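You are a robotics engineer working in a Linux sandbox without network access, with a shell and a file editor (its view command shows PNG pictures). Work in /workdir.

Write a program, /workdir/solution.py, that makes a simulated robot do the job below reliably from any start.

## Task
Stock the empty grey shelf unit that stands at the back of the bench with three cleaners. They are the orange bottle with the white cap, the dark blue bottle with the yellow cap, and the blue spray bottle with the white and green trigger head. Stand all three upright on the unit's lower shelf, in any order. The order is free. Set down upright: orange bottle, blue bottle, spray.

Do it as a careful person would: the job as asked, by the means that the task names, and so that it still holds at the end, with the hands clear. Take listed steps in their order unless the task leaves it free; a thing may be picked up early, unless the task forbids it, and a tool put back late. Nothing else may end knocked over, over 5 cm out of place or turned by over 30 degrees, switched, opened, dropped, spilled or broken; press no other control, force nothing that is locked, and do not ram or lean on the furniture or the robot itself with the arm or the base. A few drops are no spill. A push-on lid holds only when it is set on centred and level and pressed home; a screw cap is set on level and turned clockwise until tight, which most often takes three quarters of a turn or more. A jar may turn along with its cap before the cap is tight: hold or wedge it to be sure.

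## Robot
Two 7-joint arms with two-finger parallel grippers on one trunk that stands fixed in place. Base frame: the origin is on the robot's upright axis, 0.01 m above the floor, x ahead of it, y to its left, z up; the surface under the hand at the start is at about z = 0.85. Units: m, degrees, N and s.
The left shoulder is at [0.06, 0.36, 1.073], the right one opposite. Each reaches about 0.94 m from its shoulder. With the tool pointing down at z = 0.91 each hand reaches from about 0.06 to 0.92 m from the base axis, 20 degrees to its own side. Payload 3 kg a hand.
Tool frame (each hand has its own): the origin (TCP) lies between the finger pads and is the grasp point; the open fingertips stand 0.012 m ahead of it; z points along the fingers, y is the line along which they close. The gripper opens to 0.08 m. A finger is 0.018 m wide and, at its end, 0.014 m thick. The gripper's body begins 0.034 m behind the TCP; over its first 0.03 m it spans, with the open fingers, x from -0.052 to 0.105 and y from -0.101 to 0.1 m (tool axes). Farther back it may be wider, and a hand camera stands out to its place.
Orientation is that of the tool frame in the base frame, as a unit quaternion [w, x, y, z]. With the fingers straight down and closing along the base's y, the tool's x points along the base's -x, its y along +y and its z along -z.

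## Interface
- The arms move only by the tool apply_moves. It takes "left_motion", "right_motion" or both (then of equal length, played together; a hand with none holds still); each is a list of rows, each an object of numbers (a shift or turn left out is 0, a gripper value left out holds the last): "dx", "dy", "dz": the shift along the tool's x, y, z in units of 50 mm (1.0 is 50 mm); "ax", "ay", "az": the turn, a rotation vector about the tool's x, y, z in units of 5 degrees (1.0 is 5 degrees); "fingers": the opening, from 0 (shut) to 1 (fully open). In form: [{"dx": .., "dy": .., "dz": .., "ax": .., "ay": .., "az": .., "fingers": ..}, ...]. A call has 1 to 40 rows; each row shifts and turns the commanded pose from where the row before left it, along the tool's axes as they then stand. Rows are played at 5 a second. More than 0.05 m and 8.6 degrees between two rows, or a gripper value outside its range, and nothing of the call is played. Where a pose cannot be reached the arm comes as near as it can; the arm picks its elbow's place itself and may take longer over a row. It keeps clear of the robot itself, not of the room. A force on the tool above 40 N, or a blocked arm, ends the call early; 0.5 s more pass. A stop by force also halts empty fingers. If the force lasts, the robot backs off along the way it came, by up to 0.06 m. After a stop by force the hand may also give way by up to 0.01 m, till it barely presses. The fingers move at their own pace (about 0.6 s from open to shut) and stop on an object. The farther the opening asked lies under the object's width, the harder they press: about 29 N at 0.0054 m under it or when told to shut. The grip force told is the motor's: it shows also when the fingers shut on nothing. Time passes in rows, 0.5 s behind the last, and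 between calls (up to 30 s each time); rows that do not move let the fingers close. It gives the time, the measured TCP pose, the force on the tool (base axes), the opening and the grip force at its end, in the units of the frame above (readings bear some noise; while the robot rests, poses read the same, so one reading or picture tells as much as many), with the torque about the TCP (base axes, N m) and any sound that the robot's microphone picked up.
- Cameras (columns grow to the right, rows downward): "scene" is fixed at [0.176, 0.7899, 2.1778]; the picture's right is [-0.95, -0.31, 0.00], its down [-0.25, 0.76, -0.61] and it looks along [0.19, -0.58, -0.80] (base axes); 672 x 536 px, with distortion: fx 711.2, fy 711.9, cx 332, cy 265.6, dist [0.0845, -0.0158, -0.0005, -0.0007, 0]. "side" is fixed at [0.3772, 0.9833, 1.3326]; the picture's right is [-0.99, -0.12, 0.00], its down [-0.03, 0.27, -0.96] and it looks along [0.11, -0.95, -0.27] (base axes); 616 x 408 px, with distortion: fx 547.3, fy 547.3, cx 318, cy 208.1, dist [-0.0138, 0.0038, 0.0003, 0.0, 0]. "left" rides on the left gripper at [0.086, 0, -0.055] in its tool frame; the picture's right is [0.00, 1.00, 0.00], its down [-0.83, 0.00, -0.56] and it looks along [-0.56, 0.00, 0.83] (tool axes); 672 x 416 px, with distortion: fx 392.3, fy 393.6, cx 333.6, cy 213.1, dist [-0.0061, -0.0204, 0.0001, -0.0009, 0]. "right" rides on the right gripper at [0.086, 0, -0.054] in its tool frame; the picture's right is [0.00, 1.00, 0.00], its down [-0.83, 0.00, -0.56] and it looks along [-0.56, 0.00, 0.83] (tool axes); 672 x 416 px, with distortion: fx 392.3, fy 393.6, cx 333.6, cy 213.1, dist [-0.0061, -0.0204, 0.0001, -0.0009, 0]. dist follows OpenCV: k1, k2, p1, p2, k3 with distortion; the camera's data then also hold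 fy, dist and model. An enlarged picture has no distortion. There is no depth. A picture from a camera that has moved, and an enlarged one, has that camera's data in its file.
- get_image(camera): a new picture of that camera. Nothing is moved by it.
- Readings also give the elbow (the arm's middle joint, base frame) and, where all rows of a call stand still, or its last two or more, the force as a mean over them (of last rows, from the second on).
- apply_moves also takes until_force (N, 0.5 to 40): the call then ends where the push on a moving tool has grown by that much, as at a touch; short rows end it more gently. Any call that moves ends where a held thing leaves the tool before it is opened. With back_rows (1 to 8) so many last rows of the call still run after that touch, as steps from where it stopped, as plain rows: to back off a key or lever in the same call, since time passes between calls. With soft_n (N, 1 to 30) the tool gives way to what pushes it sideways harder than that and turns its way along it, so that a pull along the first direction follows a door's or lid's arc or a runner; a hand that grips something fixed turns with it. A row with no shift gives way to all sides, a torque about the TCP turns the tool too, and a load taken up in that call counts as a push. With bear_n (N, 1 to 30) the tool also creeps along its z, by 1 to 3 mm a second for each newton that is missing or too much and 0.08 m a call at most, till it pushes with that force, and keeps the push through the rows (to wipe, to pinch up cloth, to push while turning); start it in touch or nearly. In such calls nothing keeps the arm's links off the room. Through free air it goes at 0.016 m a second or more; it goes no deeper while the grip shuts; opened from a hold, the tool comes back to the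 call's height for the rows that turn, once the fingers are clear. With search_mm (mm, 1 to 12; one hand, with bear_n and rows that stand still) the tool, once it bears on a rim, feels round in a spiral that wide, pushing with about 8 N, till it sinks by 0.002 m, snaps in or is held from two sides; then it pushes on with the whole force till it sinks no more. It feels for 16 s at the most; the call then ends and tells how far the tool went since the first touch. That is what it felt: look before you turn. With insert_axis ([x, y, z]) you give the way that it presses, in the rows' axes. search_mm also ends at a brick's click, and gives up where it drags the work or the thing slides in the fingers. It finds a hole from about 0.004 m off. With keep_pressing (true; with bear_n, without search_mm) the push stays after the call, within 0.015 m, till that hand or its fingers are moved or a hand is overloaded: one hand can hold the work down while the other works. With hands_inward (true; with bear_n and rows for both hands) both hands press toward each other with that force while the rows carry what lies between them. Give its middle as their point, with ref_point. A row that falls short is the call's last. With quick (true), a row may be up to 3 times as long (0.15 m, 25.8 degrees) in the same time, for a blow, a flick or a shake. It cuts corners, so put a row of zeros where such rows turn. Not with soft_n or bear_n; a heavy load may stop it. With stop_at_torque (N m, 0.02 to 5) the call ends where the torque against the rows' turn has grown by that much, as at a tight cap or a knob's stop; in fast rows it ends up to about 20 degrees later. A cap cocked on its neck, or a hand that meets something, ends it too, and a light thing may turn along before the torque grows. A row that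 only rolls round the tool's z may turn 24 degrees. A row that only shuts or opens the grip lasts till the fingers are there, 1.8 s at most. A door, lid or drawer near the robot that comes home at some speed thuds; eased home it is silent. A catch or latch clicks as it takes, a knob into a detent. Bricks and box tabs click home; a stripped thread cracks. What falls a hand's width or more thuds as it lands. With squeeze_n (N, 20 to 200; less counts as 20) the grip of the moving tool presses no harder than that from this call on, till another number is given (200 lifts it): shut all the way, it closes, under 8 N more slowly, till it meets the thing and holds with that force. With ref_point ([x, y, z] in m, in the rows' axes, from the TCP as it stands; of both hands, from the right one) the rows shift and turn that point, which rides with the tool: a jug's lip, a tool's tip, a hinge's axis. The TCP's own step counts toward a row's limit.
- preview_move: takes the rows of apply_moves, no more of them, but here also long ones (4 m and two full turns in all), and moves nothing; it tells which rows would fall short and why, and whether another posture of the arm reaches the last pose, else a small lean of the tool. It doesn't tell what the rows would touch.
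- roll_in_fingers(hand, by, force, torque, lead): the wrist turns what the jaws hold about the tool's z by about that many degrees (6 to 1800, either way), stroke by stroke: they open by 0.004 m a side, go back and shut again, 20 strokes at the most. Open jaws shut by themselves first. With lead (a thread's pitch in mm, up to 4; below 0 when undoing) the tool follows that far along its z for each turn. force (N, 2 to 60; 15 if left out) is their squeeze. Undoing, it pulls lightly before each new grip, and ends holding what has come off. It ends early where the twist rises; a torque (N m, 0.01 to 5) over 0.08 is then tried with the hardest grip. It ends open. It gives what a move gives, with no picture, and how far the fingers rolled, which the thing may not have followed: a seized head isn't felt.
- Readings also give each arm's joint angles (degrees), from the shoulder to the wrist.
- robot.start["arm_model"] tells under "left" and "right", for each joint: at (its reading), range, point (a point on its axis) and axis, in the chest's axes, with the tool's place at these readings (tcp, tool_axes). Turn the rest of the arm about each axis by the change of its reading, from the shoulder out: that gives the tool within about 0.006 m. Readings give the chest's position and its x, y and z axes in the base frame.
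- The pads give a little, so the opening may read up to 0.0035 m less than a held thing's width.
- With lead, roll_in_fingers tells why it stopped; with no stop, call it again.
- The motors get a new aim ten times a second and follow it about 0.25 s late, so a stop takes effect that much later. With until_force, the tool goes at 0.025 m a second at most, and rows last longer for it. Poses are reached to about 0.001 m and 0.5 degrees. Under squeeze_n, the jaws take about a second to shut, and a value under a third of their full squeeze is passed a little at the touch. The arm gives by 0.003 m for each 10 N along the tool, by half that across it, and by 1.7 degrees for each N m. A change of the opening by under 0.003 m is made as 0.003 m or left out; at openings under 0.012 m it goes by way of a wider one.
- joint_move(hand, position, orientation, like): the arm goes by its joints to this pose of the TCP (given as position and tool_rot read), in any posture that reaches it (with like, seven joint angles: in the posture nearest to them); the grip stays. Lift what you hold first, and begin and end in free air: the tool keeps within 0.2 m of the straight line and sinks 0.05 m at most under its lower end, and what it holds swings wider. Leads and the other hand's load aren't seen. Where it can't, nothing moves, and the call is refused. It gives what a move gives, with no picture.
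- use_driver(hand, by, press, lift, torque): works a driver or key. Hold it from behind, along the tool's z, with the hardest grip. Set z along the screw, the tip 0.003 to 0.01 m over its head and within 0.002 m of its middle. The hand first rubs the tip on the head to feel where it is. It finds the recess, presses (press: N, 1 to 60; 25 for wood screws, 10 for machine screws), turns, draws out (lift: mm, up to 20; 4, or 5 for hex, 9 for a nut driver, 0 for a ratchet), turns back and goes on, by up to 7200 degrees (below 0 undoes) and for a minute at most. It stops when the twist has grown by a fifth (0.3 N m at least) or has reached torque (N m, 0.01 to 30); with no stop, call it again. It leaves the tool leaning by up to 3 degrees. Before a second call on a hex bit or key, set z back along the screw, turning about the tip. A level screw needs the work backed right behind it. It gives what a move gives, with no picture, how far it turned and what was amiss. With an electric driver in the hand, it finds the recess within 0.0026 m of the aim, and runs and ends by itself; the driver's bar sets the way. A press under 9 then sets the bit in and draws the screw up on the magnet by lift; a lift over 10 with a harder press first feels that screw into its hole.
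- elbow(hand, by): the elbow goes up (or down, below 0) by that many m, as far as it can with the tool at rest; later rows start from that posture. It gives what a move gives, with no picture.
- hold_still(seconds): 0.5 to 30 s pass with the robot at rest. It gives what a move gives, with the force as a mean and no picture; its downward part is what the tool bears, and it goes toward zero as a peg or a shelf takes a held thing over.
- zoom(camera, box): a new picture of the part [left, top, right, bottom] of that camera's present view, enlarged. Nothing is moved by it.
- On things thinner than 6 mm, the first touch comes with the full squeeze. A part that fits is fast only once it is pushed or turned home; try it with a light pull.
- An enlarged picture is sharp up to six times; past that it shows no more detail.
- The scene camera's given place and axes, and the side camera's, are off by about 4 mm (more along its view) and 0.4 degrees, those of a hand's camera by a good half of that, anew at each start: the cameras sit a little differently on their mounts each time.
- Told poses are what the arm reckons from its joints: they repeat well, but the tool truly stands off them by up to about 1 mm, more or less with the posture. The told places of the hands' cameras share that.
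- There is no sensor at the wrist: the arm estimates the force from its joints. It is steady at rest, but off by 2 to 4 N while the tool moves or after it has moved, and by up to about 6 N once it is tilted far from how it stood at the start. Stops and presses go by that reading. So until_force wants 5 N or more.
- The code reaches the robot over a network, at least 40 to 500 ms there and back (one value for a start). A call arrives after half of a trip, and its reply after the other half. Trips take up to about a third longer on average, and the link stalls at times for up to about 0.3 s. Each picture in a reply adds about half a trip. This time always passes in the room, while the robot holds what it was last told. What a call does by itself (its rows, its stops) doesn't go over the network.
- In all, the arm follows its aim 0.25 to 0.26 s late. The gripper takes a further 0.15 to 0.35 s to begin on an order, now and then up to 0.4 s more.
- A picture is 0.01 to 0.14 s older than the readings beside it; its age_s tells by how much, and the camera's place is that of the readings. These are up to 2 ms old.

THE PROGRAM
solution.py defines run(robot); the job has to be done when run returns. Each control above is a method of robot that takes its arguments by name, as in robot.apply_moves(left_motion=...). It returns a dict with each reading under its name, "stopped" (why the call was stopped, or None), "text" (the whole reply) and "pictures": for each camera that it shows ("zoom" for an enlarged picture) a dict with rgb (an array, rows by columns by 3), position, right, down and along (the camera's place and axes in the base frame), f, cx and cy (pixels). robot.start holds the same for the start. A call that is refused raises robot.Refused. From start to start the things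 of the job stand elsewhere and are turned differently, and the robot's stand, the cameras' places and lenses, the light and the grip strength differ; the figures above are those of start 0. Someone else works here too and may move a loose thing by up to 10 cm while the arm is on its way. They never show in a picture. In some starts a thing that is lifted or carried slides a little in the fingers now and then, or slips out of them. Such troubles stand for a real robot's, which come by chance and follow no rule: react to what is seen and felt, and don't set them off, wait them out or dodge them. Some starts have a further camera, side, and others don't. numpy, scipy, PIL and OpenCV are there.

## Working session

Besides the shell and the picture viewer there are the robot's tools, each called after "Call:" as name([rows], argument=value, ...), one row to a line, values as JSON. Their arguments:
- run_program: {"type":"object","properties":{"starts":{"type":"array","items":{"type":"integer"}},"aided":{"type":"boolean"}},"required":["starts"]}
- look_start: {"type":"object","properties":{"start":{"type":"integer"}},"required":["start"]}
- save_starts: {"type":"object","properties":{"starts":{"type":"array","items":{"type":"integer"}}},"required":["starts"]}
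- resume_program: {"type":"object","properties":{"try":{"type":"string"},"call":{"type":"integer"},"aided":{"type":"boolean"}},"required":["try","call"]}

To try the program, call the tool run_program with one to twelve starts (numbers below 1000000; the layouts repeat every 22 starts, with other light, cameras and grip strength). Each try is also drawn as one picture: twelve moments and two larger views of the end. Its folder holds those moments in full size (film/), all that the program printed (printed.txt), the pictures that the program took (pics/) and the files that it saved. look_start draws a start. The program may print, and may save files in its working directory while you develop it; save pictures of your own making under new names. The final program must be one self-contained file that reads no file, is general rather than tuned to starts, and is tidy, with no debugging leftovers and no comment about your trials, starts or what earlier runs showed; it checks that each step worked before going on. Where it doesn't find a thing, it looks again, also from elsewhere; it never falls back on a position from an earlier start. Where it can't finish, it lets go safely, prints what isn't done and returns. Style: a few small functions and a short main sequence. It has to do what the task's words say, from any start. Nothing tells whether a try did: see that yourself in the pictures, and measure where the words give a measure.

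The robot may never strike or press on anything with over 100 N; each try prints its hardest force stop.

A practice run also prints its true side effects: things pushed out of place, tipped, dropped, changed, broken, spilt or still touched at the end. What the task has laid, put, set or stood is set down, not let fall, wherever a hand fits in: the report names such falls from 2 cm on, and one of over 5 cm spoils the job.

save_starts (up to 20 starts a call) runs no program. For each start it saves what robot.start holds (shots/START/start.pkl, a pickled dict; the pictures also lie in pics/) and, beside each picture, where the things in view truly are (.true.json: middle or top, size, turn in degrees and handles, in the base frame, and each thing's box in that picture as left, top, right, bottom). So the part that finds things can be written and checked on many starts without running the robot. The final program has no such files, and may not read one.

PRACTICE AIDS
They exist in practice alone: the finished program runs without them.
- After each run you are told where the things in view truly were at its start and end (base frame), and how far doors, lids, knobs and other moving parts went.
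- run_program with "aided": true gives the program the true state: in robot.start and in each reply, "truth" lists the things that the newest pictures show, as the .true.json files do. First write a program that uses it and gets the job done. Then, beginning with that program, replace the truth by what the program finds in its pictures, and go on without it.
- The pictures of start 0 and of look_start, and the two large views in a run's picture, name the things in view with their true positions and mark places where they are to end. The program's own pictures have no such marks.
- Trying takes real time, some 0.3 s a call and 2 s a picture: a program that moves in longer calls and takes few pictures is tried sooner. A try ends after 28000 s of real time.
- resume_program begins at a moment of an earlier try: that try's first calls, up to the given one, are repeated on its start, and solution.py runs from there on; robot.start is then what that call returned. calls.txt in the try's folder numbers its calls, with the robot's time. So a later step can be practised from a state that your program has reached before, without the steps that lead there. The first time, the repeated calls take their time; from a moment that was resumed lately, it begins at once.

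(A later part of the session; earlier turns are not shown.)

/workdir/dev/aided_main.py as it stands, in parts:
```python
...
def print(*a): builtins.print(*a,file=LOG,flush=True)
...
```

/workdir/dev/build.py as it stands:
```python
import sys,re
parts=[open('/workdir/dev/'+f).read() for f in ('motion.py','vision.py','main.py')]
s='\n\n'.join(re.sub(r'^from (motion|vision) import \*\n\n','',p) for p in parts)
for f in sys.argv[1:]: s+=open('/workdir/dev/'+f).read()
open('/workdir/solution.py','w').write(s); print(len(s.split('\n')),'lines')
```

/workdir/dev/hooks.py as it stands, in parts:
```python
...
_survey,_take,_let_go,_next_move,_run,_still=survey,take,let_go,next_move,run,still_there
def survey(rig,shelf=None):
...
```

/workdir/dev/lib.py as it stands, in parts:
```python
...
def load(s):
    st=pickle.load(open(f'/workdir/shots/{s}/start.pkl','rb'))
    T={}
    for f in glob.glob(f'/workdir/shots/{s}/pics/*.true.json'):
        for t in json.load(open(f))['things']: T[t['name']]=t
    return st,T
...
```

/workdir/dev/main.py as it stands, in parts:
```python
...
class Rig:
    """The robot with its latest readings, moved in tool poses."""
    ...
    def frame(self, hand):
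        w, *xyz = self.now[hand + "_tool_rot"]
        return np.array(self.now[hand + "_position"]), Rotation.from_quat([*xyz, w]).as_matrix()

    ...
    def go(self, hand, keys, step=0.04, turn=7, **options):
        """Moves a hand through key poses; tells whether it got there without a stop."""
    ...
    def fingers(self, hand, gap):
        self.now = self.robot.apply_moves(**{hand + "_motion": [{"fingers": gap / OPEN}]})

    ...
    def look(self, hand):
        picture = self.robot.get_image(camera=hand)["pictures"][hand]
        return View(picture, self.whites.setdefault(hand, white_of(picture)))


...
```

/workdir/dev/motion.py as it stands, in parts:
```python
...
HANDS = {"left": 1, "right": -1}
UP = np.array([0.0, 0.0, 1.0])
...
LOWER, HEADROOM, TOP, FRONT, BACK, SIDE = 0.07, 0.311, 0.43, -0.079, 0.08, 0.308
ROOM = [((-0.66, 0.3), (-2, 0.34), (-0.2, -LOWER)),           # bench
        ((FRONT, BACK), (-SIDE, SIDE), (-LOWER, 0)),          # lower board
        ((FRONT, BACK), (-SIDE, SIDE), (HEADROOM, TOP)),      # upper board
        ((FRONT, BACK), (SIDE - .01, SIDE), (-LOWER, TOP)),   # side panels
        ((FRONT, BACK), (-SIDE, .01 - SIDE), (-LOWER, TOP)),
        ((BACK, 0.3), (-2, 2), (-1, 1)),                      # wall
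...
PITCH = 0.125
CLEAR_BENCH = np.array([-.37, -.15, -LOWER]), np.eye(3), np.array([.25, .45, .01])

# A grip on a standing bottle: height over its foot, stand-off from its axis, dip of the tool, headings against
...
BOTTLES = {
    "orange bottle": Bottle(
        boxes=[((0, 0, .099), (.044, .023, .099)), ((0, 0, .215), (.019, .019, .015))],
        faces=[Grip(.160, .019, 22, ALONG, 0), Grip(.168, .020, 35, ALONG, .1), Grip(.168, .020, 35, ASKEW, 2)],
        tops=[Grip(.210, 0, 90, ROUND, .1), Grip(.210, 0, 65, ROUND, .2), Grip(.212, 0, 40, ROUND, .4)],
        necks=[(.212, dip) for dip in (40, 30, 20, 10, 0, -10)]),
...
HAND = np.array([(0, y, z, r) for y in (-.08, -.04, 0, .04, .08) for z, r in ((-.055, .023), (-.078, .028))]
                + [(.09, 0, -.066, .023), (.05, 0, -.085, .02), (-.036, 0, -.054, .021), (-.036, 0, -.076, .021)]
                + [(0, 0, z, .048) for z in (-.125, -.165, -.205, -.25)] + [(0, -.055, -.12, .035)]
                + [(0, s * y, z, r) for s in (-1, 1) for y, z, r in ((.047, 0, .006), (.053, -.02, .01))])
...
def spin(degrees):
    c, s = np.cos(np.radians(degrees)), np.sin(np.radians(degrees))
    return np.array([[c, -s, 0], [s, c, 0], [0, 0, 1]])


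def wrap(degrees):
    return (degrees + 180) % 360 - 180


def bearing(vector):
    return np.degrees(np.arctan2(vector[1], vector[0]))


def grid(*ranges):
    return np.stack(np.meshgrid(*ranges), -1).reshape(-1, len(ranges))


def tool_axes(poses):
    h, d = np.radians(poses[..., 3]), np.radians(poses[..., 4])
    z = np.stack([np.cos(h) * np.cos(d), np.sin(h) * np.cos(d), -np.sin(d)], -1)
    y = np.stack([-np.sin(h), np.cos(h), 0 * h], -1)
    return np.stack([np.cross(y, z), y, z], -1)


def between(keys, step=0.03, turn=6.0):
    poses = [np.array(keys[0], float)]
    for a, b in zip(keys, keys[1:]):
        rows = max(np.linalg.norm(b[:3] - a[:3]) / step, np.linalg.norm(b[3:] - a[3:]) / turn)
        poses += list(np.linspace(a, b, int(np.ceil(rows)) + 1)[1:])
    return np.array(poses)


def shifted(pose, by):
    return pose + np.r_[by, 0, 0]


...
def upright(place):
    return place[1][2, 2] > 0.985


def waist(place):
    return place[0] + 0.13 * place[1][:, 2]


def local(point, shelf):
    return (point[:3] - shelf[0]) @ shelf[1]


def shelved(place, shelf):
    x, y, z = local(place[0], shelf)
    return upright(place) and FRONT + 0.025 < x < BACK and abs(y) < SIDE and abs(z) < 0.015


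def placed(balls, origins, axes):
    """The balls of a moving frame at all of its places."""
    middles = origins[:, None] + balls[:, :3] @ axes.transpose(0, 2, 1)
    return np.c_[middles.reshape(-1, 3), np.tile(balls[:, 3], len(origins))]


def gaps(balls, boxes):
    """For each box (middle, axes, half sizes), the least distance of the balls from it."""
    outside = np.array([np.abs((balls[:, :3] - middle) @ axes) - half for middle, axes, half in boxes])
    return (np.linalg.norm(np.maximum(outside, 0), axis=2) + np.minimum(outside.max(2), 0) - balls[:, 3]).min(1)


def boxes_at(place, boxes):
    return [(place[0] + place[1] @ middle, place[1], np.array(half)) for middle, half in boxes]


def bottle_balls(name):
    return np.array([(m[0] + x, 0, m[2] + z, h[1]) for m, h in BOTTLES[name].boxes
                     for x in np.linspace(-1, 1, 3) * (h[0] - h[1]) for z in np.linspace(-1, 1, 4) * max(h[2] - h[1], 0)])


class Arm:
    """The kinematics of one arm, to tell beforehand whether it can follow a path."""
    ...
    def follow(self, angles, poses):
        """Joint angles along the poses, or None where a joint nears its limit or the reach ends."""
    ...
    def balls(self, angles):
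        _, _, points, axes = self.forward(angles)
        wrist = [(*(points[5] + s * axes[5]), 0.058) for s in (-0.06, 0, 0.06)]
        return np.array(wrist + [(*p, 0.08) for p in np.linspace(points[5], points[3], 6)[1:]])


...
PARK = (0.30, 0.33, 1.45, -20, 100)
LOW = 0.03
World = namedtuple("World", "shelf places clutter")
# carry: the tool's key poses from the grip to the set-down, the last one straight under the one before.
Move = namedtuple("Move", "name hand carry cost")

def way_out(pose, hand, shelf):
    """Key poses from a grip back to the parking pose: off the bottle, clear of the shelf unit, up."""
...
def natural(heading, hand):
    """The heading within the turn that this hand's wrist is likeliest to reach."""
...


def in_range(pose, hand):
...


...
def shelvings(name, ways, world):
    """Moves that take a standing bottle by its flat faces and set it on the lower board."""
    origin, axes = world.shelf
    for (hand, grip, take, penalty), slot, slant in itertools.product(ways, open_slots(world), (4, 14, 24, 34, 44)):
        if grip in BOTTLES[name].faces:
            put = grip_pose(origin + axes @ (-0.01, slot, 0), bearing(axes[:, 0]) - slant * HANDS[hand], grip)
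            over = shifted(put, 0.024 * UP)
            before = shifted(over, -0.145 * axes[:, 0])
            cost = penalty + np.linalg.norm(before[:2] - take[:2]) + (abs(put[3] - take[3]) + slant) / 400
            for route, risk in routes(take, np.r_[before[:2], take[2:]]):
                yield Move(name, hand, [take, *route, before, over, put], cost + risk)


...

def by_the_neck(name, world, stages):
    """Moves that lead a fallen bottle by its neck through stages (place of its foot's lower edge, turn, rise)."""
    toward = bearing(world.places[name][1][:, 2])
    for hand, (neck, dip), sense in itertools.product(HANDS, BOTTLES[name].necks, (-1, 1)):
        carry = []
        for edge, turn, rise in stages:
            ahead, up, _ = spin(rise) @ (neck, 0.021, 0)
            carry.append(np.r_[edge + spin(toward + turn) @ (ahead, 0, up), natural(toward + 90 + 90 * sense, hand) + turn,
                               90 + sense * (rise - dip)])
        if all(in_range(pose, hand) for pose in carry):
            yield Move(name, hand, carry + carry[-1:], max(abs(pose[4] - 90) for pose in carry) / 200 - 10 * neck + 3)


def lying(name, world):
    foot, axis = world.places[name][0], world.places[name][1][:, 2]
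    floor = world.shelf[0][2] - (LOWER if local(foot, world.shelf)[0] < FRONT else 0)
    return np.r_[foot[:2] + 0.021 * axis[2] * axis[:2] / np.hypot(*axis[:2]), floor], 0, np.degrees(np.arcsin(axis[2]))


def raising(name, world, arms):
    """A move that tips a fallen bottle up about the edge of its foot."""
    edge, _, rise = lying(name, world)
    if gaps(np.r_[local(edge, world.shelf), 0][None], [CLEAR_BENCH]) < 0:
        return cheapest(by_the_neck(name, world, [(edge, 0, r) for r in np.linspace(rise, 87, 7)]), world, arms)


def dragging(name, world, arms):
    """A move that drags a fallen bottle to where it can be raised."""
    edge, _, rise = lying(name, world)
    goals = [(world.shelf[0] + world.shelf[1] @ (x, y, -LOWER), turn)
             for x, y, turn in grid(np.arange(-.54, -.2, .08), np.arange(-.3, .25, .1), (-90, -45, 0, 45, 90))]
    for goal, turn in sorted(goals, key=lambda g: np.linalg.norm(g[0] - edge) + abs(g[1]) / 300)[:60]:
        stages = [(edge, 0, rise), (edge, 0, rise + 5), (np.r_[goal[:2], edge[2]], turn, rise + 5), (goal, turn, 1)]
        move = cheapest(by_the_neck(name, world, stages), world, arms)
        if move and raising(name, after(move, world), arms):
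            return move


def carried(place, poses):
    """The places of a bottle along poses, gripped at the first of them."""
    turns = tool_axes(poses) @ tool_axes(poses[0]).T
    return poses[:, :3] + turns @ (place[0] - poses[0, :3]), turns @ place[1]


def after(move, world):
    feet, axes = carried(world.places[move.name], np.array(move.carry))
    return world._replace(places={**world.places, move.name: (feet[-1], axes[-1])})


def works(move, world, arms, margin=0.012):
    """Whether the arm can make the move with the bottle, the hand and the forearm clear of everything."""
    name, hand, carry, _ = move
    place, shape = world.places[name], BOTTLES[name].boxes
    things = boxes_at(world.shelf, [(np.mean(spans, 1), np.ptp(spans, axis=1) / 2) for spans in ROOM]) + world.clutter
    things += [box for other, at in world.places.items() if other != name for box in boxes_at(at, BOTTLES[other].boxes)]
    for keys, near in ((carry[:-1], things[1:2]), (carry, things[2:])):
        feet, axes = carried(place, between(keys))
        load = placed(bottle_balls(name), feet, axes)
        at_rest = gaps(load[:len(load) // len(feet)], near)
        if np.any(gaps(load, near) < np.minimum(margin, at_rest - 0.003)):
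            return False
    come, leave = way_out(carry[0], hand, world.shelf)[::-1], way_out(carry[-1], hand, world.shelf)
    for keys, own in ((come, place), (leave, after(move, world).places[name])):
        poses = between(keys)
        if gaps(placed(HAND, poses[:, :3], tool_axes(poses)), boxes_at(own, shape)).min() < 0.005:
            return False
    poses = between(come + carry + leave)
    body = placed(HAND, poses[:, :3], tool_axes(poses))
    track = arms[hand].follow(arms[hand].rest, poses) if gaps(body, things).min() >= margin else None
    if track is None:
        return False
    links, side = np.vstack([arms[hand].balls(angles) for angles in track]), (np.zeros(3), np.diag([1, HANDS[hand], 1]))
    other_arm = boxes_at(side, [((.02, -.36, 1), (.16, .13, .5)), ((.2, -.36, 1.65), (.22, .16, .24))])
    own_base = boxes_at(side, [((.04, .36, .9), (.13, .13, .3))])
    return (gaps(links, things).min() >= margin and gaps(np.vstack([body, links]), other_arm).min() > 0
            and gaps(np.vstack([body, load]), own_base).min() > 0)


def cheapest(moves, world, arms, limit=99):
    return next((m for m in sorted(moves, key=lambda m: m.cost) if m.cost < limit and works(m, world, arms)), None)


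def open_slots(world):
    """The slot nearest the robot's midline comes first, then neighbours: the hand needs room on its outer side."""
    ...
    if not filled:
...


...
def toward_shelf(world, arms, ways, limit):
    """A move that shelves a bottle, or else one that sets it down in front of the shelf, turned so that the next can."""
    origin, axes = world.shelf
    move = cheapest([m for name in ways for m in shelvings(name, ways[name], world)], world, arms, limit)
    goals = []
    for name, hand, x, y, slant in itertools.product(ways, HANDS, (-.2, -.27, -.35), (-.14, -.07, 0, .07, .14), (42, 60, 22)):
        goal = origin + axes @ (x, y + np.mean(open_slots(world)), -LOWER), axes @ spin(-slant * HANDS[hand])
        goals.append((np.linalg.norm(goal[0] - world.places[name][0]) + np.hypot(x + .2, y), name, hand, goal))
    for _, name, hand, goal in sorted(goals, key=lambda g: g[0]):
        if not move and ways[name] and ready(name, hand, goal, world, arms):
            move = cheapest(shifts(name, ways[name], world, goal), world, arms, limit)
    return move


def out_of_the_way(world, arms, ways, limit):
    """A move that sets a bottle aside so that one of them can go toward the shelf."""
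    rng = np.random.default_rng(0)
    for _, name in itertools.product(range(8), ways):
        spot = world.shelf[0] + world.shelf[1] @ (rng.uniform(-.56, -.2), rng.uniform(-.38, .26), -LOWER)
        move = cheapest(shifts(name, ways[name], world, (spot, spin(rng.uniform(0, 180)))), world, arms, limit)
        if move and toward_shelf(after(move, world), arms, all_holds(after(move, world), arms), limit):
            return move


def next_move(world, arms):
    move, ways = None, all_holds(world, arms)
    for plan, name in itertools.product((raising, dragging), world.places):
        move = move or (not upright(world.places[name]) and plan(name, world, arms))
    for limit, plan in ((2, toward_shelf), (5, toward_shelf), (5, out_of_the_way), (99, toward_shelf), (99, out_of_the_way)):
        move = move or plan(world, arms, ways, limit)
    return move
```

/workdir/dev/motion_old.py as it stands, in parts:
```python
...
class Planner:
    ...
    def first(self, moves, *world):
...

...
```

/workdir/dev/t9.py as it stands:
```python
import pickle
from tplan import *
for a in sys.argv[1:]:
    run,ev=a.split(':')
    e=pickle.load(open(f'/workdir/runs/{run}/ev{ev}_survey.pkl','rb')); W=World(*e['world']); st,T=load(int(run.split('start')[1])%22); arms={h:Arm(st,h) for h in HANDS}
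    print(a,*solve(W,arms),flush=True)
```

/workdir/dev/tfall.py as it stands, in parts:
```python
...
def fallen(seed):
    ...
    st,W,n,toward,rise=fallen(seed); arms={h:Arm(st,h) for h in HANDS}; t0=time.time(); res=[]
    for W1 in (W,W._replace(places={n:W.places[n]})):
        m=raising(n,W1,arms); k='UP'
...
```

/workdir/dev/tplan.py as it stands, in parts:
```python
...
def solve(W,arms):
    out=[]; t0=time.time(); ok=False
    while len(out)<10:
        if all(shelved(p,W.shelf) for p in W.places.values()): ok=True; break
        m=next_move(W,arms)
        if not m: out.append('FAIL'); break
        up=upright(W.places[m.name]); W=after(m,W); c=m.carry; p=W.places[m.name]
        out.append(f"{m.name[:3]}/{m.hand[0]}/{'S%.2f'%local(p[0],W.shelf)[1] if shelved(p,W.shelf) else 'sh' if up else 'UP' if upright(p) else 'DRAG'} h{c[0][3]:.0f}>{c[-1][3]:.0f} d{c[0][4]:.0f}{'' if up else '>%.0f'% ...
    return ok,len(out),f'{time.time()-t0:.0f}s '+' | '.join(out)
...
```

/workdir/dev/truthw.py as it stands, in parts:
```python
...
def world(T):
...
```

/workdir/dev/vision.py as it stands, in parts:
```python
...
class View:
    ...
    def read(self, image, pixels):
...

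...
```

Call:
resume_program(try="018_start17", call=128, aided=true)

```text
start 17: the program ran to its end; ended at 286 s after 17 calls; force stops 0; side effects: glass spray tipped; glass spray was dropped, not set down; picture: runs/021_start17/film.png
truly, at the start (base frame, m): bathroom cleaner bottle middle [0.421, 0.129, 0.98], turned -30.0 degrees; lower display shelf top [0.904, -0.021, 0.937], turned -95.0 degrees; toilet gel bottle middle [0.453, -0.272, 0.961], turned 119.0 degrees; glass cleaner spray middle [0.578, 0.154, 0.996], turned 132.0 degrees; toilet gel cap middle [0.453, -0.272, 1.062], turned 119.0 degrees; front glass spray trigger middle [0.599, 0.131, 1.081], turned to -0.0 degrees (shut 0.0, open 20.0); bathroom cleaner cap middle [0.421, 0.129, 1.082], turned -30.0 degrees; boxed bulb middle [0.68, -0.264, 0.925], turned -83.0 degrees; print key middle [0.697, -0.453, 0.969], slid to -0.0 (shut 0.0, open 0.002); clear key middle [0.691, -0.508, 0.969], slid to -0.0 (shut 0.0, open 0.002); labeller roll lid middle [0.78, -0.491, 0.973], turned to -0.0 degrees (shut 0.0, open 105.0); price labeller middle [0.736, -0.548, 0.975], turned -95.0 degrees
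truly, at the end (base frame, m): bathroom cleaner bottle middle [0.888, 0.11, 1.05], turned -6.0 degrees; lower display shelf top [0.904, -0.021, 0.937], turned -95.0 degrees; toilet gel bottle middle [0.888, -0.018, 1.031], turned -179.0 degrees; glass cleaner spray middle [0.749, 0.121, 0.89], turned 171.0 degrees; front glass spray trigger middle [0.793, 0.2, 0.886], turned to -0.0 degrees (shut 0.0, open 20.0); left bench drawer middle [0.403, -0.054, 0.748], slid to 0.0 (shut 0.0, open 0.33); toilet gel cap middle [0.888, -0.018, 1.132], turned -179.0 degrees; bathroom cleaner cap middle [0.888, 0.11, 1.152], turned -6.0 degrees; boxed bulb middle [0.68, -0.264, 0.925], turned -83.0 degrees
truly, parts that move: front glass spray trigger turns from 0 (shut) to 20 (open) degrees: -0 at the start, -0 to -0 on the way, -0 at the end; print key slides from 0 (shut) to 2 (open) mm: -0 at the start, -0 to -0 on the way, -0 at the end; clear key slides from 0 (shut) to 2 (open) mm: -0 at the start, -0 to -0 on the way, -0 at the end; labeller roll lid turns from 0 (shut) to 105 (open) degrees: -0 at the start, -0 to -0 on the way, -0 at the end; left bench drawer slides from 0 (shut) to 330 (open) mm: 0 at the start, 0 to 0 on the way, 0 at the end
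[-1.0, 1.0, 3.4]
[-1.9, -1.3, 11.9] [   727.     69.    930. -15221.  59832.]
[-1.2, 0.0, 2.8] [   608.     81.    925. -15156.  60110.]
```

```bash
cd /workdir/runs; tail -n +3 021_start17/log.txt | cut -c1-220
```

```text
   c12 t=276.3 z=0.940 gap=0.0000 g=19 Fz=2.6 rel=[  6.  55. -50.] yaw=-172 tilt=91
   c14 t=278.2 z=0.930 gap=0.0000 g=20 Fz=3.4 rel=[  6.  56. -40.] yaw=-172 tilt=91 touch
   c15 t=279.3 z=0.930 gap=0.0000 g=20 Fz=11.9 rel=[  6.  56. -40.] yaw=-172 tilt=91
   c16 t=284.4 z=0.925 gap=0.0000 g=20 Fz=2.8 rel=[126.  76. -35.] yaw=-174 tilt=91
   c17 t=285.8 z=0.975 gap=0.0000 g=19 Fz=0.8 rel=[126.  76. -85.] yaw=-174 tilt=91
```

```bash
cd /workdir/dev; cat > x_slide.py <<'E'

def _run(robot):
    rig=Rig(robot); W,views=survey(rig); n='spray'; hand='left'; STATE.update(held=n,hand=hand)
    foot,A=W.places[n]; p=foot+0.15*A[:,2]+0.043*W.shelf[1][:,0]; z=W.shelf[0][2]-LOWER
    pose=np.r_[p[:2],z+0.024,bearing(W.shelf[1][:,0]),65]
    back,out,up,_=way_out(pose,hand,W.shelf); rig.fingers(hand,0.0)
    rig.go(hand,[up,out,back]); rig.go(hand,[pose],0.02); rig.look(hand)
    for k in range(3):
        rig.go(hand,[shifted(rig.pose(hand),-0.04*W.shelf[1][:,0])],0.006); print(rig.now['left_ft_force'],rig.pose(hand)*1000)
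    rig.go(hand,[shifted(rig.pose(hand),0.05*UP)])
E
python build.py hooks.py x_slide.py
```

```text
823 lines
```

Call:
resume_program(try="018_start17", call=128, aided=true)

```text
start 17: the program ran to its end; ended at 287 s after 18 calls; force stops 0; side effects: glass spray tipped; glass spray was dropped, not set down; picture: runs/022_start17/film.png
truly, at the start (base frame, m): bathroom cleaner bottle middle [0.421, 0.129, 0.98], turned -30.0 degrees; lower display shelf top [0.904, -0.021, 0.937], turned -95.0 degrees; toilet gel bottle middle [0.453, -0.272, 0.961], turned 119.0 degrees; glass cleaner spray middle [0.578, 0.154, 0.996], turned 132.0 degrees; toilet gel cap middle [0.453, -0.272, 1.062], turned 119.0 degrees; front glass spray trigger middle [0.599, 0.131, 1.081], turned to -0.0 degrees (shut 0.0, open 20.0); bathroom cleaner cap middle [0.421, 0.129, 1.082], turned -30.0 degrees; boxed bulb middle [0.68, -0.264, 0.925], turned -83.0 degrees; print key middle [0.697, -0.453, 0.969], slid to -0.0 (shut 0.0, open 0.002); clear key middle [0.691, -0.508, 0.969], slid to -0.0 (shut 0.0, open 0.002); labeller roll lid middle [0.78, -0.491, 0.973], turned to -0.0 degrees (shut 0.0, open 105.0); price labeller middle [0.736, -0.548, 0.975], turned -95.0 degrees
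truly, at the end (base frame, m): bathroom cleaner bottle middle [0.888, 0.11, 1.05], turned -6.0 degrees; lower display shelf top [0.904, -0.021, 0.937], turned -95.0 degrees; toilet gel bottle middle [0.888, -0.018, 1.031], turned -179.0 degrees; glass cleaner spray middle [0.629, 0.117, 0.89], turned -146.0 degrees; front glass spray trigger middle [0.609, 0.204, 0.886], turned to -0.0 degrees (shut 0.0, open 20.0); bathroom cleaner cap middle [0.888, 0.11, 1.152], turned -6.0 degrees; toilet gel cap middle [0.888, -0.018, 1.132], turned -179.0 degrees; left bench drawer middle [0.403, -0.054, 0.748], slid to 0.0 (shut 0.0, open 0.33); boxed bulb middle [0.68, -0.264, 0.925], turned -83.0 degrees
truly, parts that move: front glass spray trigger turns from 0 (shut) to 20 (open) degrees: -0 at the start, -0 to -0 on the way, -0 at the end; print key slides from 0 (shut) to 2 (open) mm: -0 at the start, -0 to -0 on the way, -0 at the end; clear key slides from 0 (shut) to 2 (open) mm: -0 at the start, -0 to -0 on the way, -0 at the end; labeller roll lid turns from 0 (shut) to 105 (open) degrees: -0 at the start, -0 to -0 on the way, -0 at the end; left bench drawer slides from 0 (shut) to 330 (open) mm: 0 at the start, 0 to 0 on the way, 0 at the end; order carton left flap turns from -90 (shut) to 60 (open) degrees: 33.4 at the start, 33.4 to 33.4 on the way, 33.4 at the end
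[1.2, -0.2, 5.2] [  741.   139.   891. -5196. 65259.]
[-1.1, -0.1, 2.7] [  701.   143.   890. -5258. 65270.]
[2.1, 1.2, 5.4] [  662.   147.   890. -5199. 65011.]
```

```bash
cd /workdir/runs; tail -n +3 022_start17/log.txt | cut -c1-220
```

```text
   c12 t=276.1 z=0.951 gap=0.0000 g=20 Fz=1.5 rel=[ -1. -19. -61.] yaw=178 tilt=91
   c13 t=277.8 z=0.890 gap=0.0000 g=20 Fz=2.0 rel=[-47. -19.   1.] yaw=178 tilt=91
   c15 t=280.5 z=0.891 gap=0.0000 g=20 Fz=5.2 rel=[-37. -27.   0.] yaw=-162 tilt=91
   c16 t=282.8 z=0.890 gap=0.0000 g=20 Fz=2.7 rel=[-33. -35.   1.] yaw=-141 tilt=91
   c17 t=285.1 z=0.890 gap=0.0000 g=19 Fz=5.4 rel=[-33. -35.   1.] yaw=-141 tilt=92
   c18 t=286.4 z=0.940 gap=0.0000 g=20 Fz=2.4 rel=[-29. -33. -50.] yaw=-141 tilt=91
```

View /workdir/runs/022_start17/film.png

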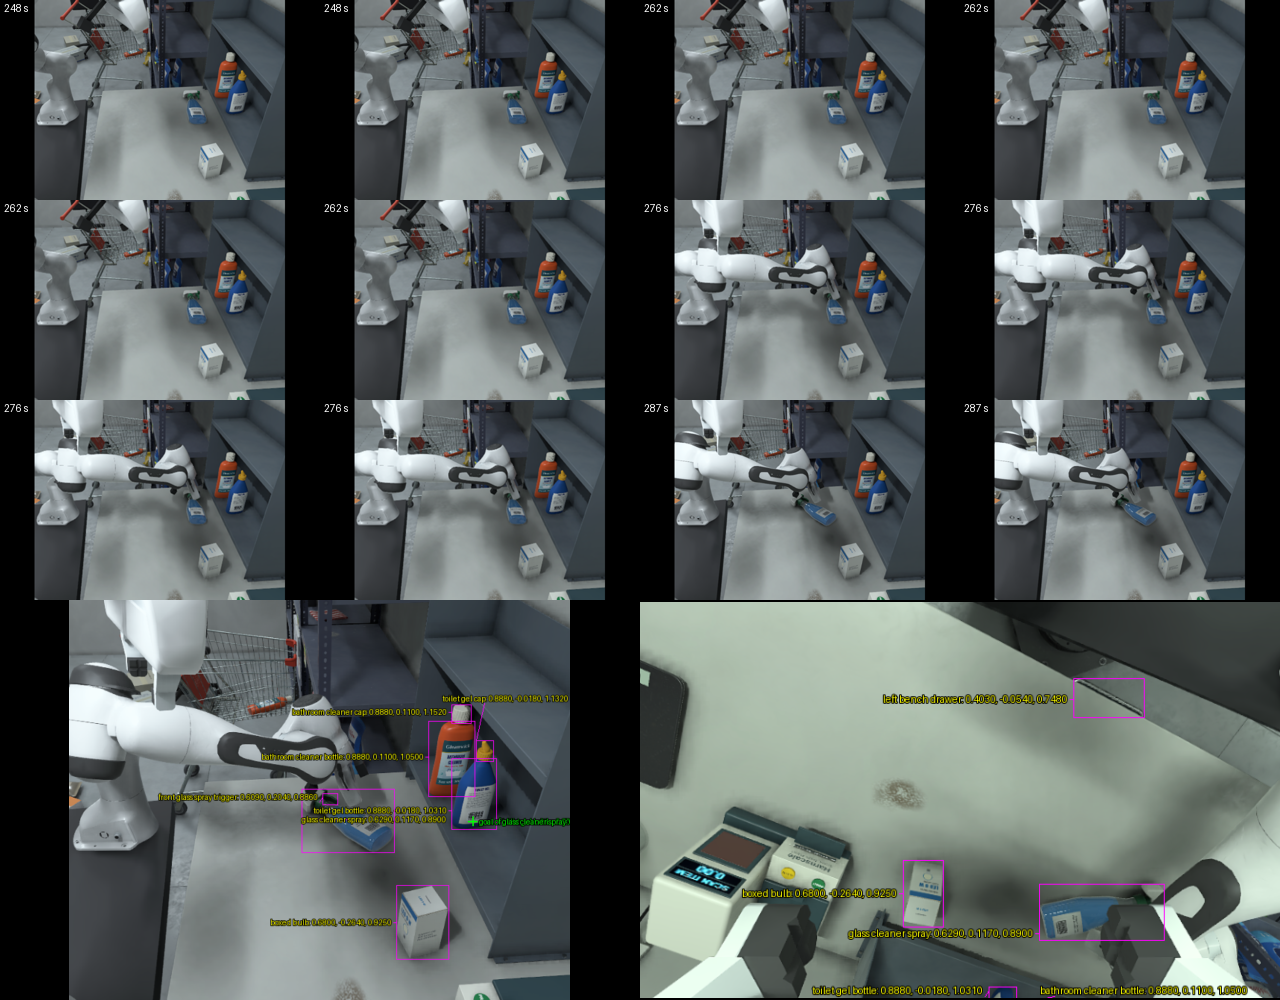

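```bash
cd /workdir/dev; python - <<'E'
s=open('motion.py').read()
a=s.index('def by_the_neck'); b=s.index('def carried')
s=s[:a]+'''def lying(name, world):
    """How a fallen bottle lies: the lower edge of its foot, the bearing of its head from there, and its rise."""
    foot, axis = world.places[name][0], world.places[name][1][:, 2]
    floor = world.shelf[0][2] - (LOWER if foot[2] < world.shelf[0][2] else 0)
    rise = np.degrees(np.arcsin(axis[2])) if abs(axis[2]) > 0.06 else 0
    return np.r_[foot[:2] + 0.021 * axis[2] * axis[:2] / np.hypot(*axis[:2]), floor], bearing(axis), rise


def by_the_neck(name, stages):
    """Moves that lead a fallen bottle by its neck through these ways of lying."""
    toward = stages[0][1]
    for hand, (neck, dip), sense in itertools.product(HANDS, BOTTLES[name].necks, (-1, 1)):
        carry = []
        for edge, aim, rise in stages:
            ahead, up, _ = spin(rise) @ (neck, 0.021, 0)
            heading = natural(toward + 90 + 90 * sense, hand) + aim - toward
            carry.append(np.r_[edge + spin(aim) @ (ahead, 0, up), heading, 90 + sense * (rise - dip)])
        if all(in_range(pose, hand) for pose in carry):
            yield Move(name, hand, carry + carry[-1:], max(abs(pose[4] - 90) for pose in carry) / 200 - 10 * neck + 3)


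def raising(name, world, arms):
    """A move that tips a fallen bottle up about the edge of its foot."""
    edge, toward, rise = lying(name, world)
    x, y, _ = local(edge, world.shelf)
    if -0.62 < x < -0.12 and -0.6 < y < 0.3:
        return cheapest(by_the_neck(name, [(edge, toward, r) for r in np.linspace(rise, 87, 7)]), world, arms)


def dragging(name, world, arms):
    """A move that drags a fallen bottle to where it can be raised."""
    edge, toward, rise = lying(name, world)
    lifted = [(edge, toward, rise), (edge, toward, rise + 5)]
    goals = [(world.shelf[0] + world.shelf[1] @ (x, y, -LOWER), toward + wrap(aim - toward))
             for x, y, aim in grid((-.48, -.41, -.34, -.27), np.arange(-.3, .25, .1), (-100, -70, -40, 40, 70, 100))]
    if cheapest(by_the_neck(name, lifted), world, arms):
        for goal, aim in sorted(goals, key=lambda g: np.linalg.norm(g[0] - edge) + abs(g[1] - toward) / 300):
            move = cheapest(by_the_neck(name, lifted + [(np.r_[goal[:2], edge[2]], aim, rise + 5), (goal, aim, 1)]), world, arms)
            if move and raising(name, after(move, world), arms):
                return move


def raking(name, world, arms):
    """A move that hooks the shut fingers behind a fallen bottle and pulls it toward the middle of the bench."""
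    (foot, axes), moves = world.places[name], []
    inward = bearing(world.shelf[0] + world.shelf[1] @ (-0.37, 0, 0) - waist((foot, axes)))
    hooks = (BOTTLES[name].necks[0][0], 0.042), (0.11, 0.066)
    for hand, (along, off), side, slant, dip in itertools.product(HANDS, hooks, (-90, 90), range(-60, 61, 20), (56, 65, 90)):
        pull = bearing(axes[:, 2]) + side
        hook = np.r_[foot + along * axes[:, 2] + spin(pull) @ (-off, 0, 0.009), natural(pull + 180 + slant, hand), dip]
        end = shifted(hook, spin(pull + slant / 3) @ (0.11, 0, 0))
        if abs(wrap(pull - inward)) < 75 and in_range(hook, hand):
            moves.append(Move(name, hand, [hook, end, shifted(end, 0.06 * UP)], abs(slant) + 1 / dip, pinch=False))
    return cheapest(moves, world, arms)


'''+s[b:]
def rep(a,b):
    global s
    assert s.count(a)==1,a
    s=s.replace(a,b)
rep('Move = namedtuple("Move", "name hand carry cost")','Move = namedtuple("Move", "name hand carry cost pinch", defaults=[True])')
rep("    name, hand, carry, _ = move\n    place, shape","    name, hand, carry = move[:3]\n    place, shape")
open('motion.py','w').write(s)
E
cat > t10.py <<'E'
from tplan import *
st,T=load(int(sys.argv[1])); W=World(*world(T)); arms={h:Arm(st,h) for h in HANDS}; n='spray'; print(W.shelf[0])
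for aim in range(-150,181,30):
    out=[]
    for x in (-.56,-.48,-.41,-.34,-.27,-.2):
        o=''
        for y in np.arange(-.3,.25,.1):
            z=spin(aim)[:,0]; xx=spin(aim)[:,1]
            m=raising(n,W._replace(places={n:(W.shelf[0]+W.shelf[1]@(x,y,-.047),np.c_[xx,np.cross(z,xx),z])}),arms)
            o+='.' if not m else m.hand[0].upper() if m.carry[-1][4]<90 else m.hand[0]
        out.append(o)
    print('%4d'%aim,*out)
E
export OMP_NUM_THREADS=1; python t10.py 17 > a.txt & python t10.py 11 > b.txt; wait; paste a.txt b.txt
```

```text
[ 0.904 -0.021  0.937]	[0.932 0.112 0.94 ]
-150 ..lll. ..llll ..llll ...... ...... ......	-150 ..ll.. ..lll. .....l ...... ...... ......
-120 ...LLL ...LLL rr.LLL r..LLL ....LL ......	-120 ..LLL. r.LLLL ..LLLL ..LLLL ....L. ......
 -90 ....LL rr.LLL rr..LL ....LL ....LL ......	 -90 ..LLLL r..LLL rr.LLL ...LLL ....LL ....LL
 -60 .R.... rrr... ..r.LL .....L ...... ......	 -60 r..... rr...L ....LL ....LL .....L ......
 -30 ...... ...... ...... ...... ...... ......	 -30 ...... ...... ...... ...... ...... ......
   0 ...... ...... ...... ...... ...... ......	   0 ...... ...... ...... ...... ...... ......
  30 ...... ...... ...... ...... ...... ......	  30 ...... ...... ...... ...... ...... ......
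  60 ....ll ....ll RR..ll .R..ll ....ll ......	  60 ...lll ...lll R..lll ...lll ...lll ......
  90 ...... RRR.ll RRR.ll ..R.ll .....l ......	  90 RR...l RR.lll RR.lll ...lll ....ll .....l
 120 .RRR.. ..RR.l .....l ...R.. ...... ......	 120 RRR... RRR.ll ....ll .....l ...... ......
 150 .rrr.. ..rr.. ...... ...... ...... ......	 150 .rr... ...... ...... ...... ...... ......
 180 ..ll.. ..rll. ...... ...... ...... ......	 180 .lll.. ...l.. ...... ...... ...... ......
```

```bash
cd /workdir/dev; cp main.py main_v018.py; python - <<'E'
s=open('motion.py').read()
def rep(a,b):
    global s
    assert s.count(a)==1,a
    s=s.replace(a,b)
rep("""    goals = [(world.shelf[0] + world.shelf[1] @ (x, y, -LOWER), toward + wrap(aim - toward))
             for x, y, aim in grid((-.48, -.41, -.34, -.27), np.arange(-.3, .25, .1), (-100, -70, -40, 40, 70, 100))]
""","""    goals = [(on_bench(x, y, world.shelf) - 0.1 * spin(aim)[:, 0], toward + wrap(aim - toward))
             for x, y, aim in grid((-.53, -.46, -.39, -.32), np.arange(-.24, .25, .08), (-120, -90, -60, 60, 90, 120))]
""")
rep("""def shelved(place, shelf):""","""def on_bench(x, y, shelf):
    return shelf[0] + shelf[1] @ (x, y, -LOWER)


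def shelved(place, shelf):""")
rep("bearing(world.shelf[0] + world.shelf[1] @ (-0.37, 0, 0) - waist","bearing(on_bench(-0.37, 0, world.shelf) - waist")
rep("goal = origin + axes @ (x, y + np.mean(open_slots(world)), -LOWER), axes @ spin(-slant * HANDS[hand])","goal = on_bench(x, y + np.mean(open_slots(world)), world.shelf), world.shelf[1] @ spin(-slant * HANDS[hand])")
rep("""    origin, axes = world.shelf
    move = cheapest([m for name""","""    move = cheapest([m for name""")
rep("spot = world.shelf[0] + world.shelf[1] @ (rng.uniform(-.56, -.2), rng.uniform(-.38, .26), -LOWER)","spot = on_bench(rng.uniform(-.56, -.2), rng.uniform(-.38, .26), world.shelf)")
rep("CLEAR_BENCH = np.array([-.37, -.15, -LOWER]), np.eye(3), np.array([.25, .45, .01])\n","")
rep('World = namedtuple("World", "shelf places clutter")','World = namedtuple("World", "shelf places clutter tried", defaults=[()])')
a=s.index('def works'); b=s.index('def cheapest')
s=s[:a]+'''def obstacles(name, world):
    """Boxes round everything but this bottle; the bench and the lower board come first."""
    room = boxes_at(world.shelf, [(np.mean(spans, 1), np.ptp(spans, axis=1) / 2) for spans in ROOM])
    others = [box for other, place in world.places.items() if other != name for box in boxes_at(place, BOTTLES[other].boxes)]
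    return room + world.clutter + others


def load_clear(move, world, things):
    """Whether the bottle stays over the bench and comes no closer to anything than the margin, or than it is now."""
    for keys, near in ((move.carry[:-1], things[1:2]), (move.carry, things[2:])):
        feet, axes = carried(world.places[move.name], between(keys))
        load = placed(bottle_balls(move.name), feet, axes)
        at_rest = gaps(load[:len(load) // len(feet)], near)
        if np.any(gaps(load, near) < np.minimum(MARGIN, at_rest - 0.003)):
            return False
    x, y, _ = ((feet + 0.1 * axes[:, :, 2] - world.shelf[0]) @ world.shelf[1]).T
    return x.min() > min(x[0], -0.58) - 0.01 and y.max() < max(y[0], 0.26) + 0.01


def arm_clear(move, world, things, arm):
    """Whether the arm can go to the bottle, carry it and come back with the hand and the forearm clear."""
    name, hand, carry = move[:3]
    come, leave = way_out(carry[0], hand, world.shelf)[::-1], way_out(carry[-1], hand, world.shelf)
    for keys, own in ((come, world.places[name]), (leave, after(move, world).places[name])):
        if gaps(hand_balls(between(keys)), boxes_at(own, BOTTLES[name].boxes)).min() < 0.005:
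            return False
    poses = between(come + carry + leave)
    body = hand_balls(poses)
    track = arm.follow(arm.rest, poses) if gaps(body, things).min() >= MARGIN else None
    if track is None:
        return False
    links, side = np.vstack([arm.balls(angles) for angles in track]), (np.zeros(3), np.diag([1, HANDS[hand], 1]))
    return (gaps(links, things).min() >= MARGIN and gaps(body, boxes_at(side, OWN_SHOULDER)).min() > 0
            and gaps(np.vstack([body, links]), boxes_at(side, OTHER_ARM)).min() > 0)


def works(move, world, arms):
    """Whether the move is free of collisions and its grip hasn't already been tried twice."""
    tries = sum(np.all(np.abs(pose - move.carry[0]) < (.01, .01, .005, 5, 3)) for pose in world.tried)
    things = obstacles(move.name, world)
    return tries < 2 and load_clear(move, world, things) and arm_clear(move, world, things, arms[move.hand])


'''+s[b:]
rep("LOW = 0.03\n","""LOW, MARGIN = 0.03, 0.012
# The robot's own parts as the left arm meets them, in the base frame.
OWN_SHOULDER = [((.04, .36, .9), (.13, .13, .3))]
OTHER_ARM = [((.02, -.36, 1), (.16, .13, .5)), ((.2, -.36, 1.65), (.22, .16, .24))]
""")
rep("def bottle_balls(name):","""def hand_balls(poses):
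    return placed(HAND, poses[:, :3], tool_axes(poses))


def bottle_balls(name):""")
rep("itertools.product((raising, dragging), world.places)","itertools.product((raising, dragging, raking), world.places)")
open('motion.py','w').write(s)
s=open('tplan.py').read()
rep("else 'DRAG'}","else 'DRAG' if m.pinch else 'RAKE'}")
rep("up=upright(W.places[m.name]); W=after(m,W);","up=upright(W.places[m.name]); W=after(m if m.pinch else m._replace(carry=m.carry[:2]),W);")
rep("len(out)<10","len(out)<14")
open('tplan.py','w').write(s)
s=open('tfall.py').read()
s=s[:s.index("    for W1 in")]+"""    ok,k,t=solve(W,arms)
    print(seed,'OK' if ok else 'BAD',k,n[:3],local(W.places[n][0],W.shelf)[:2].round(2),round(wrap(toward)),rise,t.split()[0],*[w for w in t.split() if w.startswith(n[:3]) or w in('HIGH','ASKEW')],flush=True)
"""
open('tfall.py','w').write(s)
E
export OMP_NUM_THREADS=1; (python t9.py 017_start17:03 017_start1:03 018_start11:05 & python t9.py 017_start7:03 017_start6:03 018_start17:05; wait) | sed -E 's/ h-?[0-9]+>-?[0-9]+//g'
```

```text
017_start7:03 False 4 7s ora/l/sh d90 | ora/r/S-0.00 d22 | blu/l/S0.12 d35 | FAIL
017_start17:03 True 7 14s blu/r/S0.00 d35 | ora/l/sh d65 | spr/l/DRAG d90>91 | spr/r/UP d90>3 | ora/l/sh d65 | ora/l/S0.12 d22 | spr/r/S-0.13 d35 ASKEW
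017_start6:03 True 9 12s ora/l/RAKE d65>65 | ora/l/DRAG d90>89 | ora/l/UP d60>147 | ora/l/sh d65 | ora/l/S-0.00 d22 | spr/r/sh d65 | spr/l/S0.12 d35 | blu/l/sh d22 | blu/r/S-0.12 d35
017_start1:03 False 4 6s blu/l/sh d90 | blu/r/S0.13 d35 | ora/r/S0.00 d22 | FAIL
018_start11:05 True 7 9s ora/r/DRAG d110>109 | ora/l/UP d90>3 | ora/l/S-0.00 d35 | spr/l/DRAG d90>89 | spr/l/UP d75>162 | spr/l/sh d90 | spr/l/S0.12 d22
018_start17:05 True 8 12s spr/r/RAKE d56>56 | spr/l/DRAG d82>83 | spr/l/UP d82>169 | spr/l/sh d90 | spr/r/S-0.00 d35 | ora/l/sh d65 | ora/l/S0.12 d22 | blu/r/S-0.12 d35
```

```bash
cd /workdir/dev; cat > tdiag.py <<'E'
import sys,collections
from lib import load
import motion
from motion import *
from truthw import world
def why(move,W,arms):
    res={}
    def tracer(frame,event,arg):
        if frame.f_code.co_name not in('load_clear','arm_clear','follow'): return None
        frame.f_trace_lines=False
        def loc(fr,ev,a):
            if ev=='return':
                L=fr.f_locals; f=fr.f_code.co_name
                if f=='follow':
                    if a is None: res['ik']=('reach' if 'room' not in L or np.linalg.norm(L['error'])>=0.002 or L['room'].min()>=6 else 'j%d'%(L['room'].argmin()+1))
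                elif a: res['r']='OK'
                elif f=='load_clear': res['r']='edge' if 'x' in L else 'load%d'%((1 if len(L['near'])==1 else 2)+(gaps(L['load'],L['near'])-np.minimum(MARGIN,L['at_rest']-.003)).argmin())
                elif 'ik' in res: res['r']=res['ik']
                elif 'links' in L: g=gaps(L['links'],L['things']); res['r']='links%d'%g.argmin() if g.min()<MARGIN else 'self'
                elif 'body' in L: g=gaps(L['body'],L['things']); res['r']='body%d%s'%(g.argmin(),'+' if g.min()>0 else '')
                else: res['r']='own'
            return loc
        return loc
    sys.settrace(tracer); works(move,W,arms); sys.settrace(None); return res['r']
def explain(plan,n,W,arms):
    C=collections.Counter(); old=motion.cheapest
    def ch(moves,W,arms,limit=99):
        for m in moves: C[why(m,W,arms)]+=1
    motion.cheapest=ch; plan(n,W,arms); motion.cheapest=old
    return dict(C.most_common(7))
if __name__=='__main__':
  import pickle
  from tfall import fallen
  for a in sys.argv[1:]:
    if ':' in a:
        run,ev=a.split(':'); e=pickle.load(open(f'/workdir/runs/{run}/ev{ev}_survey.pkl','rb')); W=World(*e['world']); st,T=load(int(run.split('start')[1])%22)
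    else: st,W,*_=fallen(int(a))
    arms={h:Arm(st,h) for h in HANDS}
    for n in W.places:
        if not upright(W.places[n]):
            e,t,r=lying(n,W); print(a,n,local(e,W.shelf).round(3),round(t),round(r))
            for p in (dragging,raking): print('   ',p.__name__,explain(p,n,W,arms))
E
export OMP_NUM_THREADS=1; python tdiag.py 017_start7:03 017_start1:03
```

```text
017_start7:03 spray [-0.183 -0.022 -0.07 ] -78 0
    dragging {'body1': 14}
    raking {'load8': 36, 'body1': 26, 'body2': 8, 'body8': 6, 'body8+': 4, 'body1+': 4}
017_start1:03 spray [-0.169  0.1   -0.07 ] -82 0
    dragging {'body1': 14}
    raking {'body1': 56, 'load8': 12, 'body1+': 8, 'body2': 8}
```

```bash
cd /workdir/dev; python - <<'E'
s=open('motion.py').read()
a=s.index('def raking'); b=s.index('def carried')
s=s[:a]+'''def raking(name, world, arms):
    """A move that hooks the shut fingers behind a fallen bottle and swings it toward the middle of the bench."""
    (foot, axes), moves = world.places[name], []
    inward = bearing(on_bench(-0.4, 0, world.shelf) - waist((foot, axes)))
    # Where along the bottle the fingers go, how far off its axis, and about where along it the bottle then turns.
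    hooks = (BOTTLES[name].necks[0][0], 0.042, 0.03), (0.11, 0.066, -0.3), (0.04, 0.066, 0.2)
    for hand, (along, off, pivot), side, slant, dip, length in itertools.product(
            HANDS, hooks, (-1, 1), range(-60, 61, 15), (56, 65, 90), (0.05, 0.1)):
        pull, turn = bearing(axes[:, 2]) + 90 * side, side * np.degrees(length / (along - pivot))
        hook = np.r_[foot + along * axes[:, 2] + spin(pull) @ (-off, 0, 0.009), natural(pull + 180 + slant, hand), dip]
        hinge = foot + pivot * axes[:, 2]
        end = np.r_[hinge + spin(turn) @ (hook[:3] - hinge), hook[3] + turn, dip]
        if abs(wrap(pull - inward)) < 80 and in_range(hook, hand):
            moves.append(Move(name, hand, [hook, end, shifted(end, 0.06 * UP)], abs(slant) / 900 - length - along, pinch=False))
    return cheapest(moves, world, arms)


'''+s[b:]
open('motion.py','w').write(s)
E
export OMP_NUM_THREADS=1; (python t9.py 017_start1:03  & python t9.py 017_start7:03; wait) | sed -E 's/ h-?[0-9]+>-?[0-9]+//g'; (timeout 540 python tfall.py 0 22 > a.txt & timeout 540 python tfall.py 22 44 > b.txt; wait); cat a.txt b.txt | sed -E 's/(spr|ora|blu)\///g'
```

```text
017_start1:03 False 4 8s blu/l/sh d90 | blu/r/S0.13 d35 | ora/r/S0.00 d22 | FAIL
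017_start7:03 False 4 9s ora/l/sh d90 | ora/r/S-0.00 d22 | blu/l/S0.12 d35 | FAIL
0 OK 7 spr [-0.18 -0.11] 41 34 16s r/DRAG r/UP l/sh r/S0.00
1 OK 8 blu [-0.51  0.06] -15 0 211s r/DRAG r/UP r/sh r/S-0.12 HIGH
2 OK 7 spr [-0.25 -0.05] 29 18 14s r/DRAG r/UP r/sh r/S-0.13
3 OK 9 spr [-0.19  0.06] -62 17 20s l/RAKE r/DRAG r/UP r/sh r/S-0.12
4 OK 5 spr [-0.29  0.15] 141 0 4s l/DRAG l/UP l/S-0.12
5 OK 8 spr [-0.14 -0.  ] 44 49 21s r/DRAG r/UP r/sh r/S-0.13
6 BAD 10 blu [-0.22 -0.02] 151 0 157s r/RAKE r/RAKE l/DRAG l/UP l/sh l/S0.12
7 OK 8 spr [-0.32 -0.08] 176 0 15s r/DRAG r/UP r/sh r/S0.00
8 OK 7 spr [-0.22 -0.17] 61 18 11s r/DRAG r/UP l/sh r/S0.00
9 OK 7 blu [-0.6  -0.25] 26 0 10s r/DRAG r/UP l/sh l/S0.12
10 OK 9 spr [-0.29  0.11] 141 0 21s l/RAKE l/UP l/S0.00
11 OK 8 ora [-0.21  0.05] 112 0 14s l/RAKE l/DRAG l/UP l/sh l/S0.00
12 OK 7 spr [-0.27  0.06] 26 18 16s l/DRAG l/UP l/sh r/S-0.13
22 OK 7 spr [-0.22 -0.12] -176 0 13s r/DRAG l/UP l/sh r/S0.00
23 OK 7 ora [-0.22  0.11] 148 0 18s l/DRAG l/UP l/sh l/S0.13 ASKEW
24 OK 8 blu [-0.22  0.01] -145 0 19s r/DRAG r/UP r/sh r/S-0.12
25 BAD 14 spr [-0.22 -0.06] 143 0 102s r/RAKE r/RAKE r/RAKE r/RAKE r/RAKE r/RAKE r/RAKE r/RAKE r/RAKE r/RAKE r/RAKE r/RAKE r/RAKE r/RAKE
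26 OK 8 spr [-0.22 -0.13] -159 0 65s l/RAKE l/DRAG l/UP l/sh r/S0.00 ASKEW
27 OK 7 ora [-0.29 -0.1 ] 148 0 11s l/DRAG l/UP l/sh l/S0.12
28 OK 7 spr [-0.37 -0.24] 62 0 11s r/UP r/sh l/S0.13
29 OK 8 spr [-0.21  0.03] 119 0 14s l/DRAG l/UP r/sh r/S0.00
30 BAD 1 ora [-0.18 -0.1 ] 26 35 189s
31 OK 7 spr [-0.25  0.06] 43 18 10s l/DRAG l/UP l/sh l/S-0.00
32 OK 8 spr [-0.18 -0.04] -10 37 12s r/DRAG r/UP l/sh l/S0.00
33 OK 9 spr [-0.37  0.04] -121 0 33s r/DRAG l/UP l/sh l/S-0.12
34 OK 6 ora [-0.52  0.12] -78 0 8s r/DRAG r/UP r/sh r/S-0.13
35 OK 8 ora [-0.22  0.1 ] -123 0 13s l/DRAG l/UP l/sh l/S0.12
```

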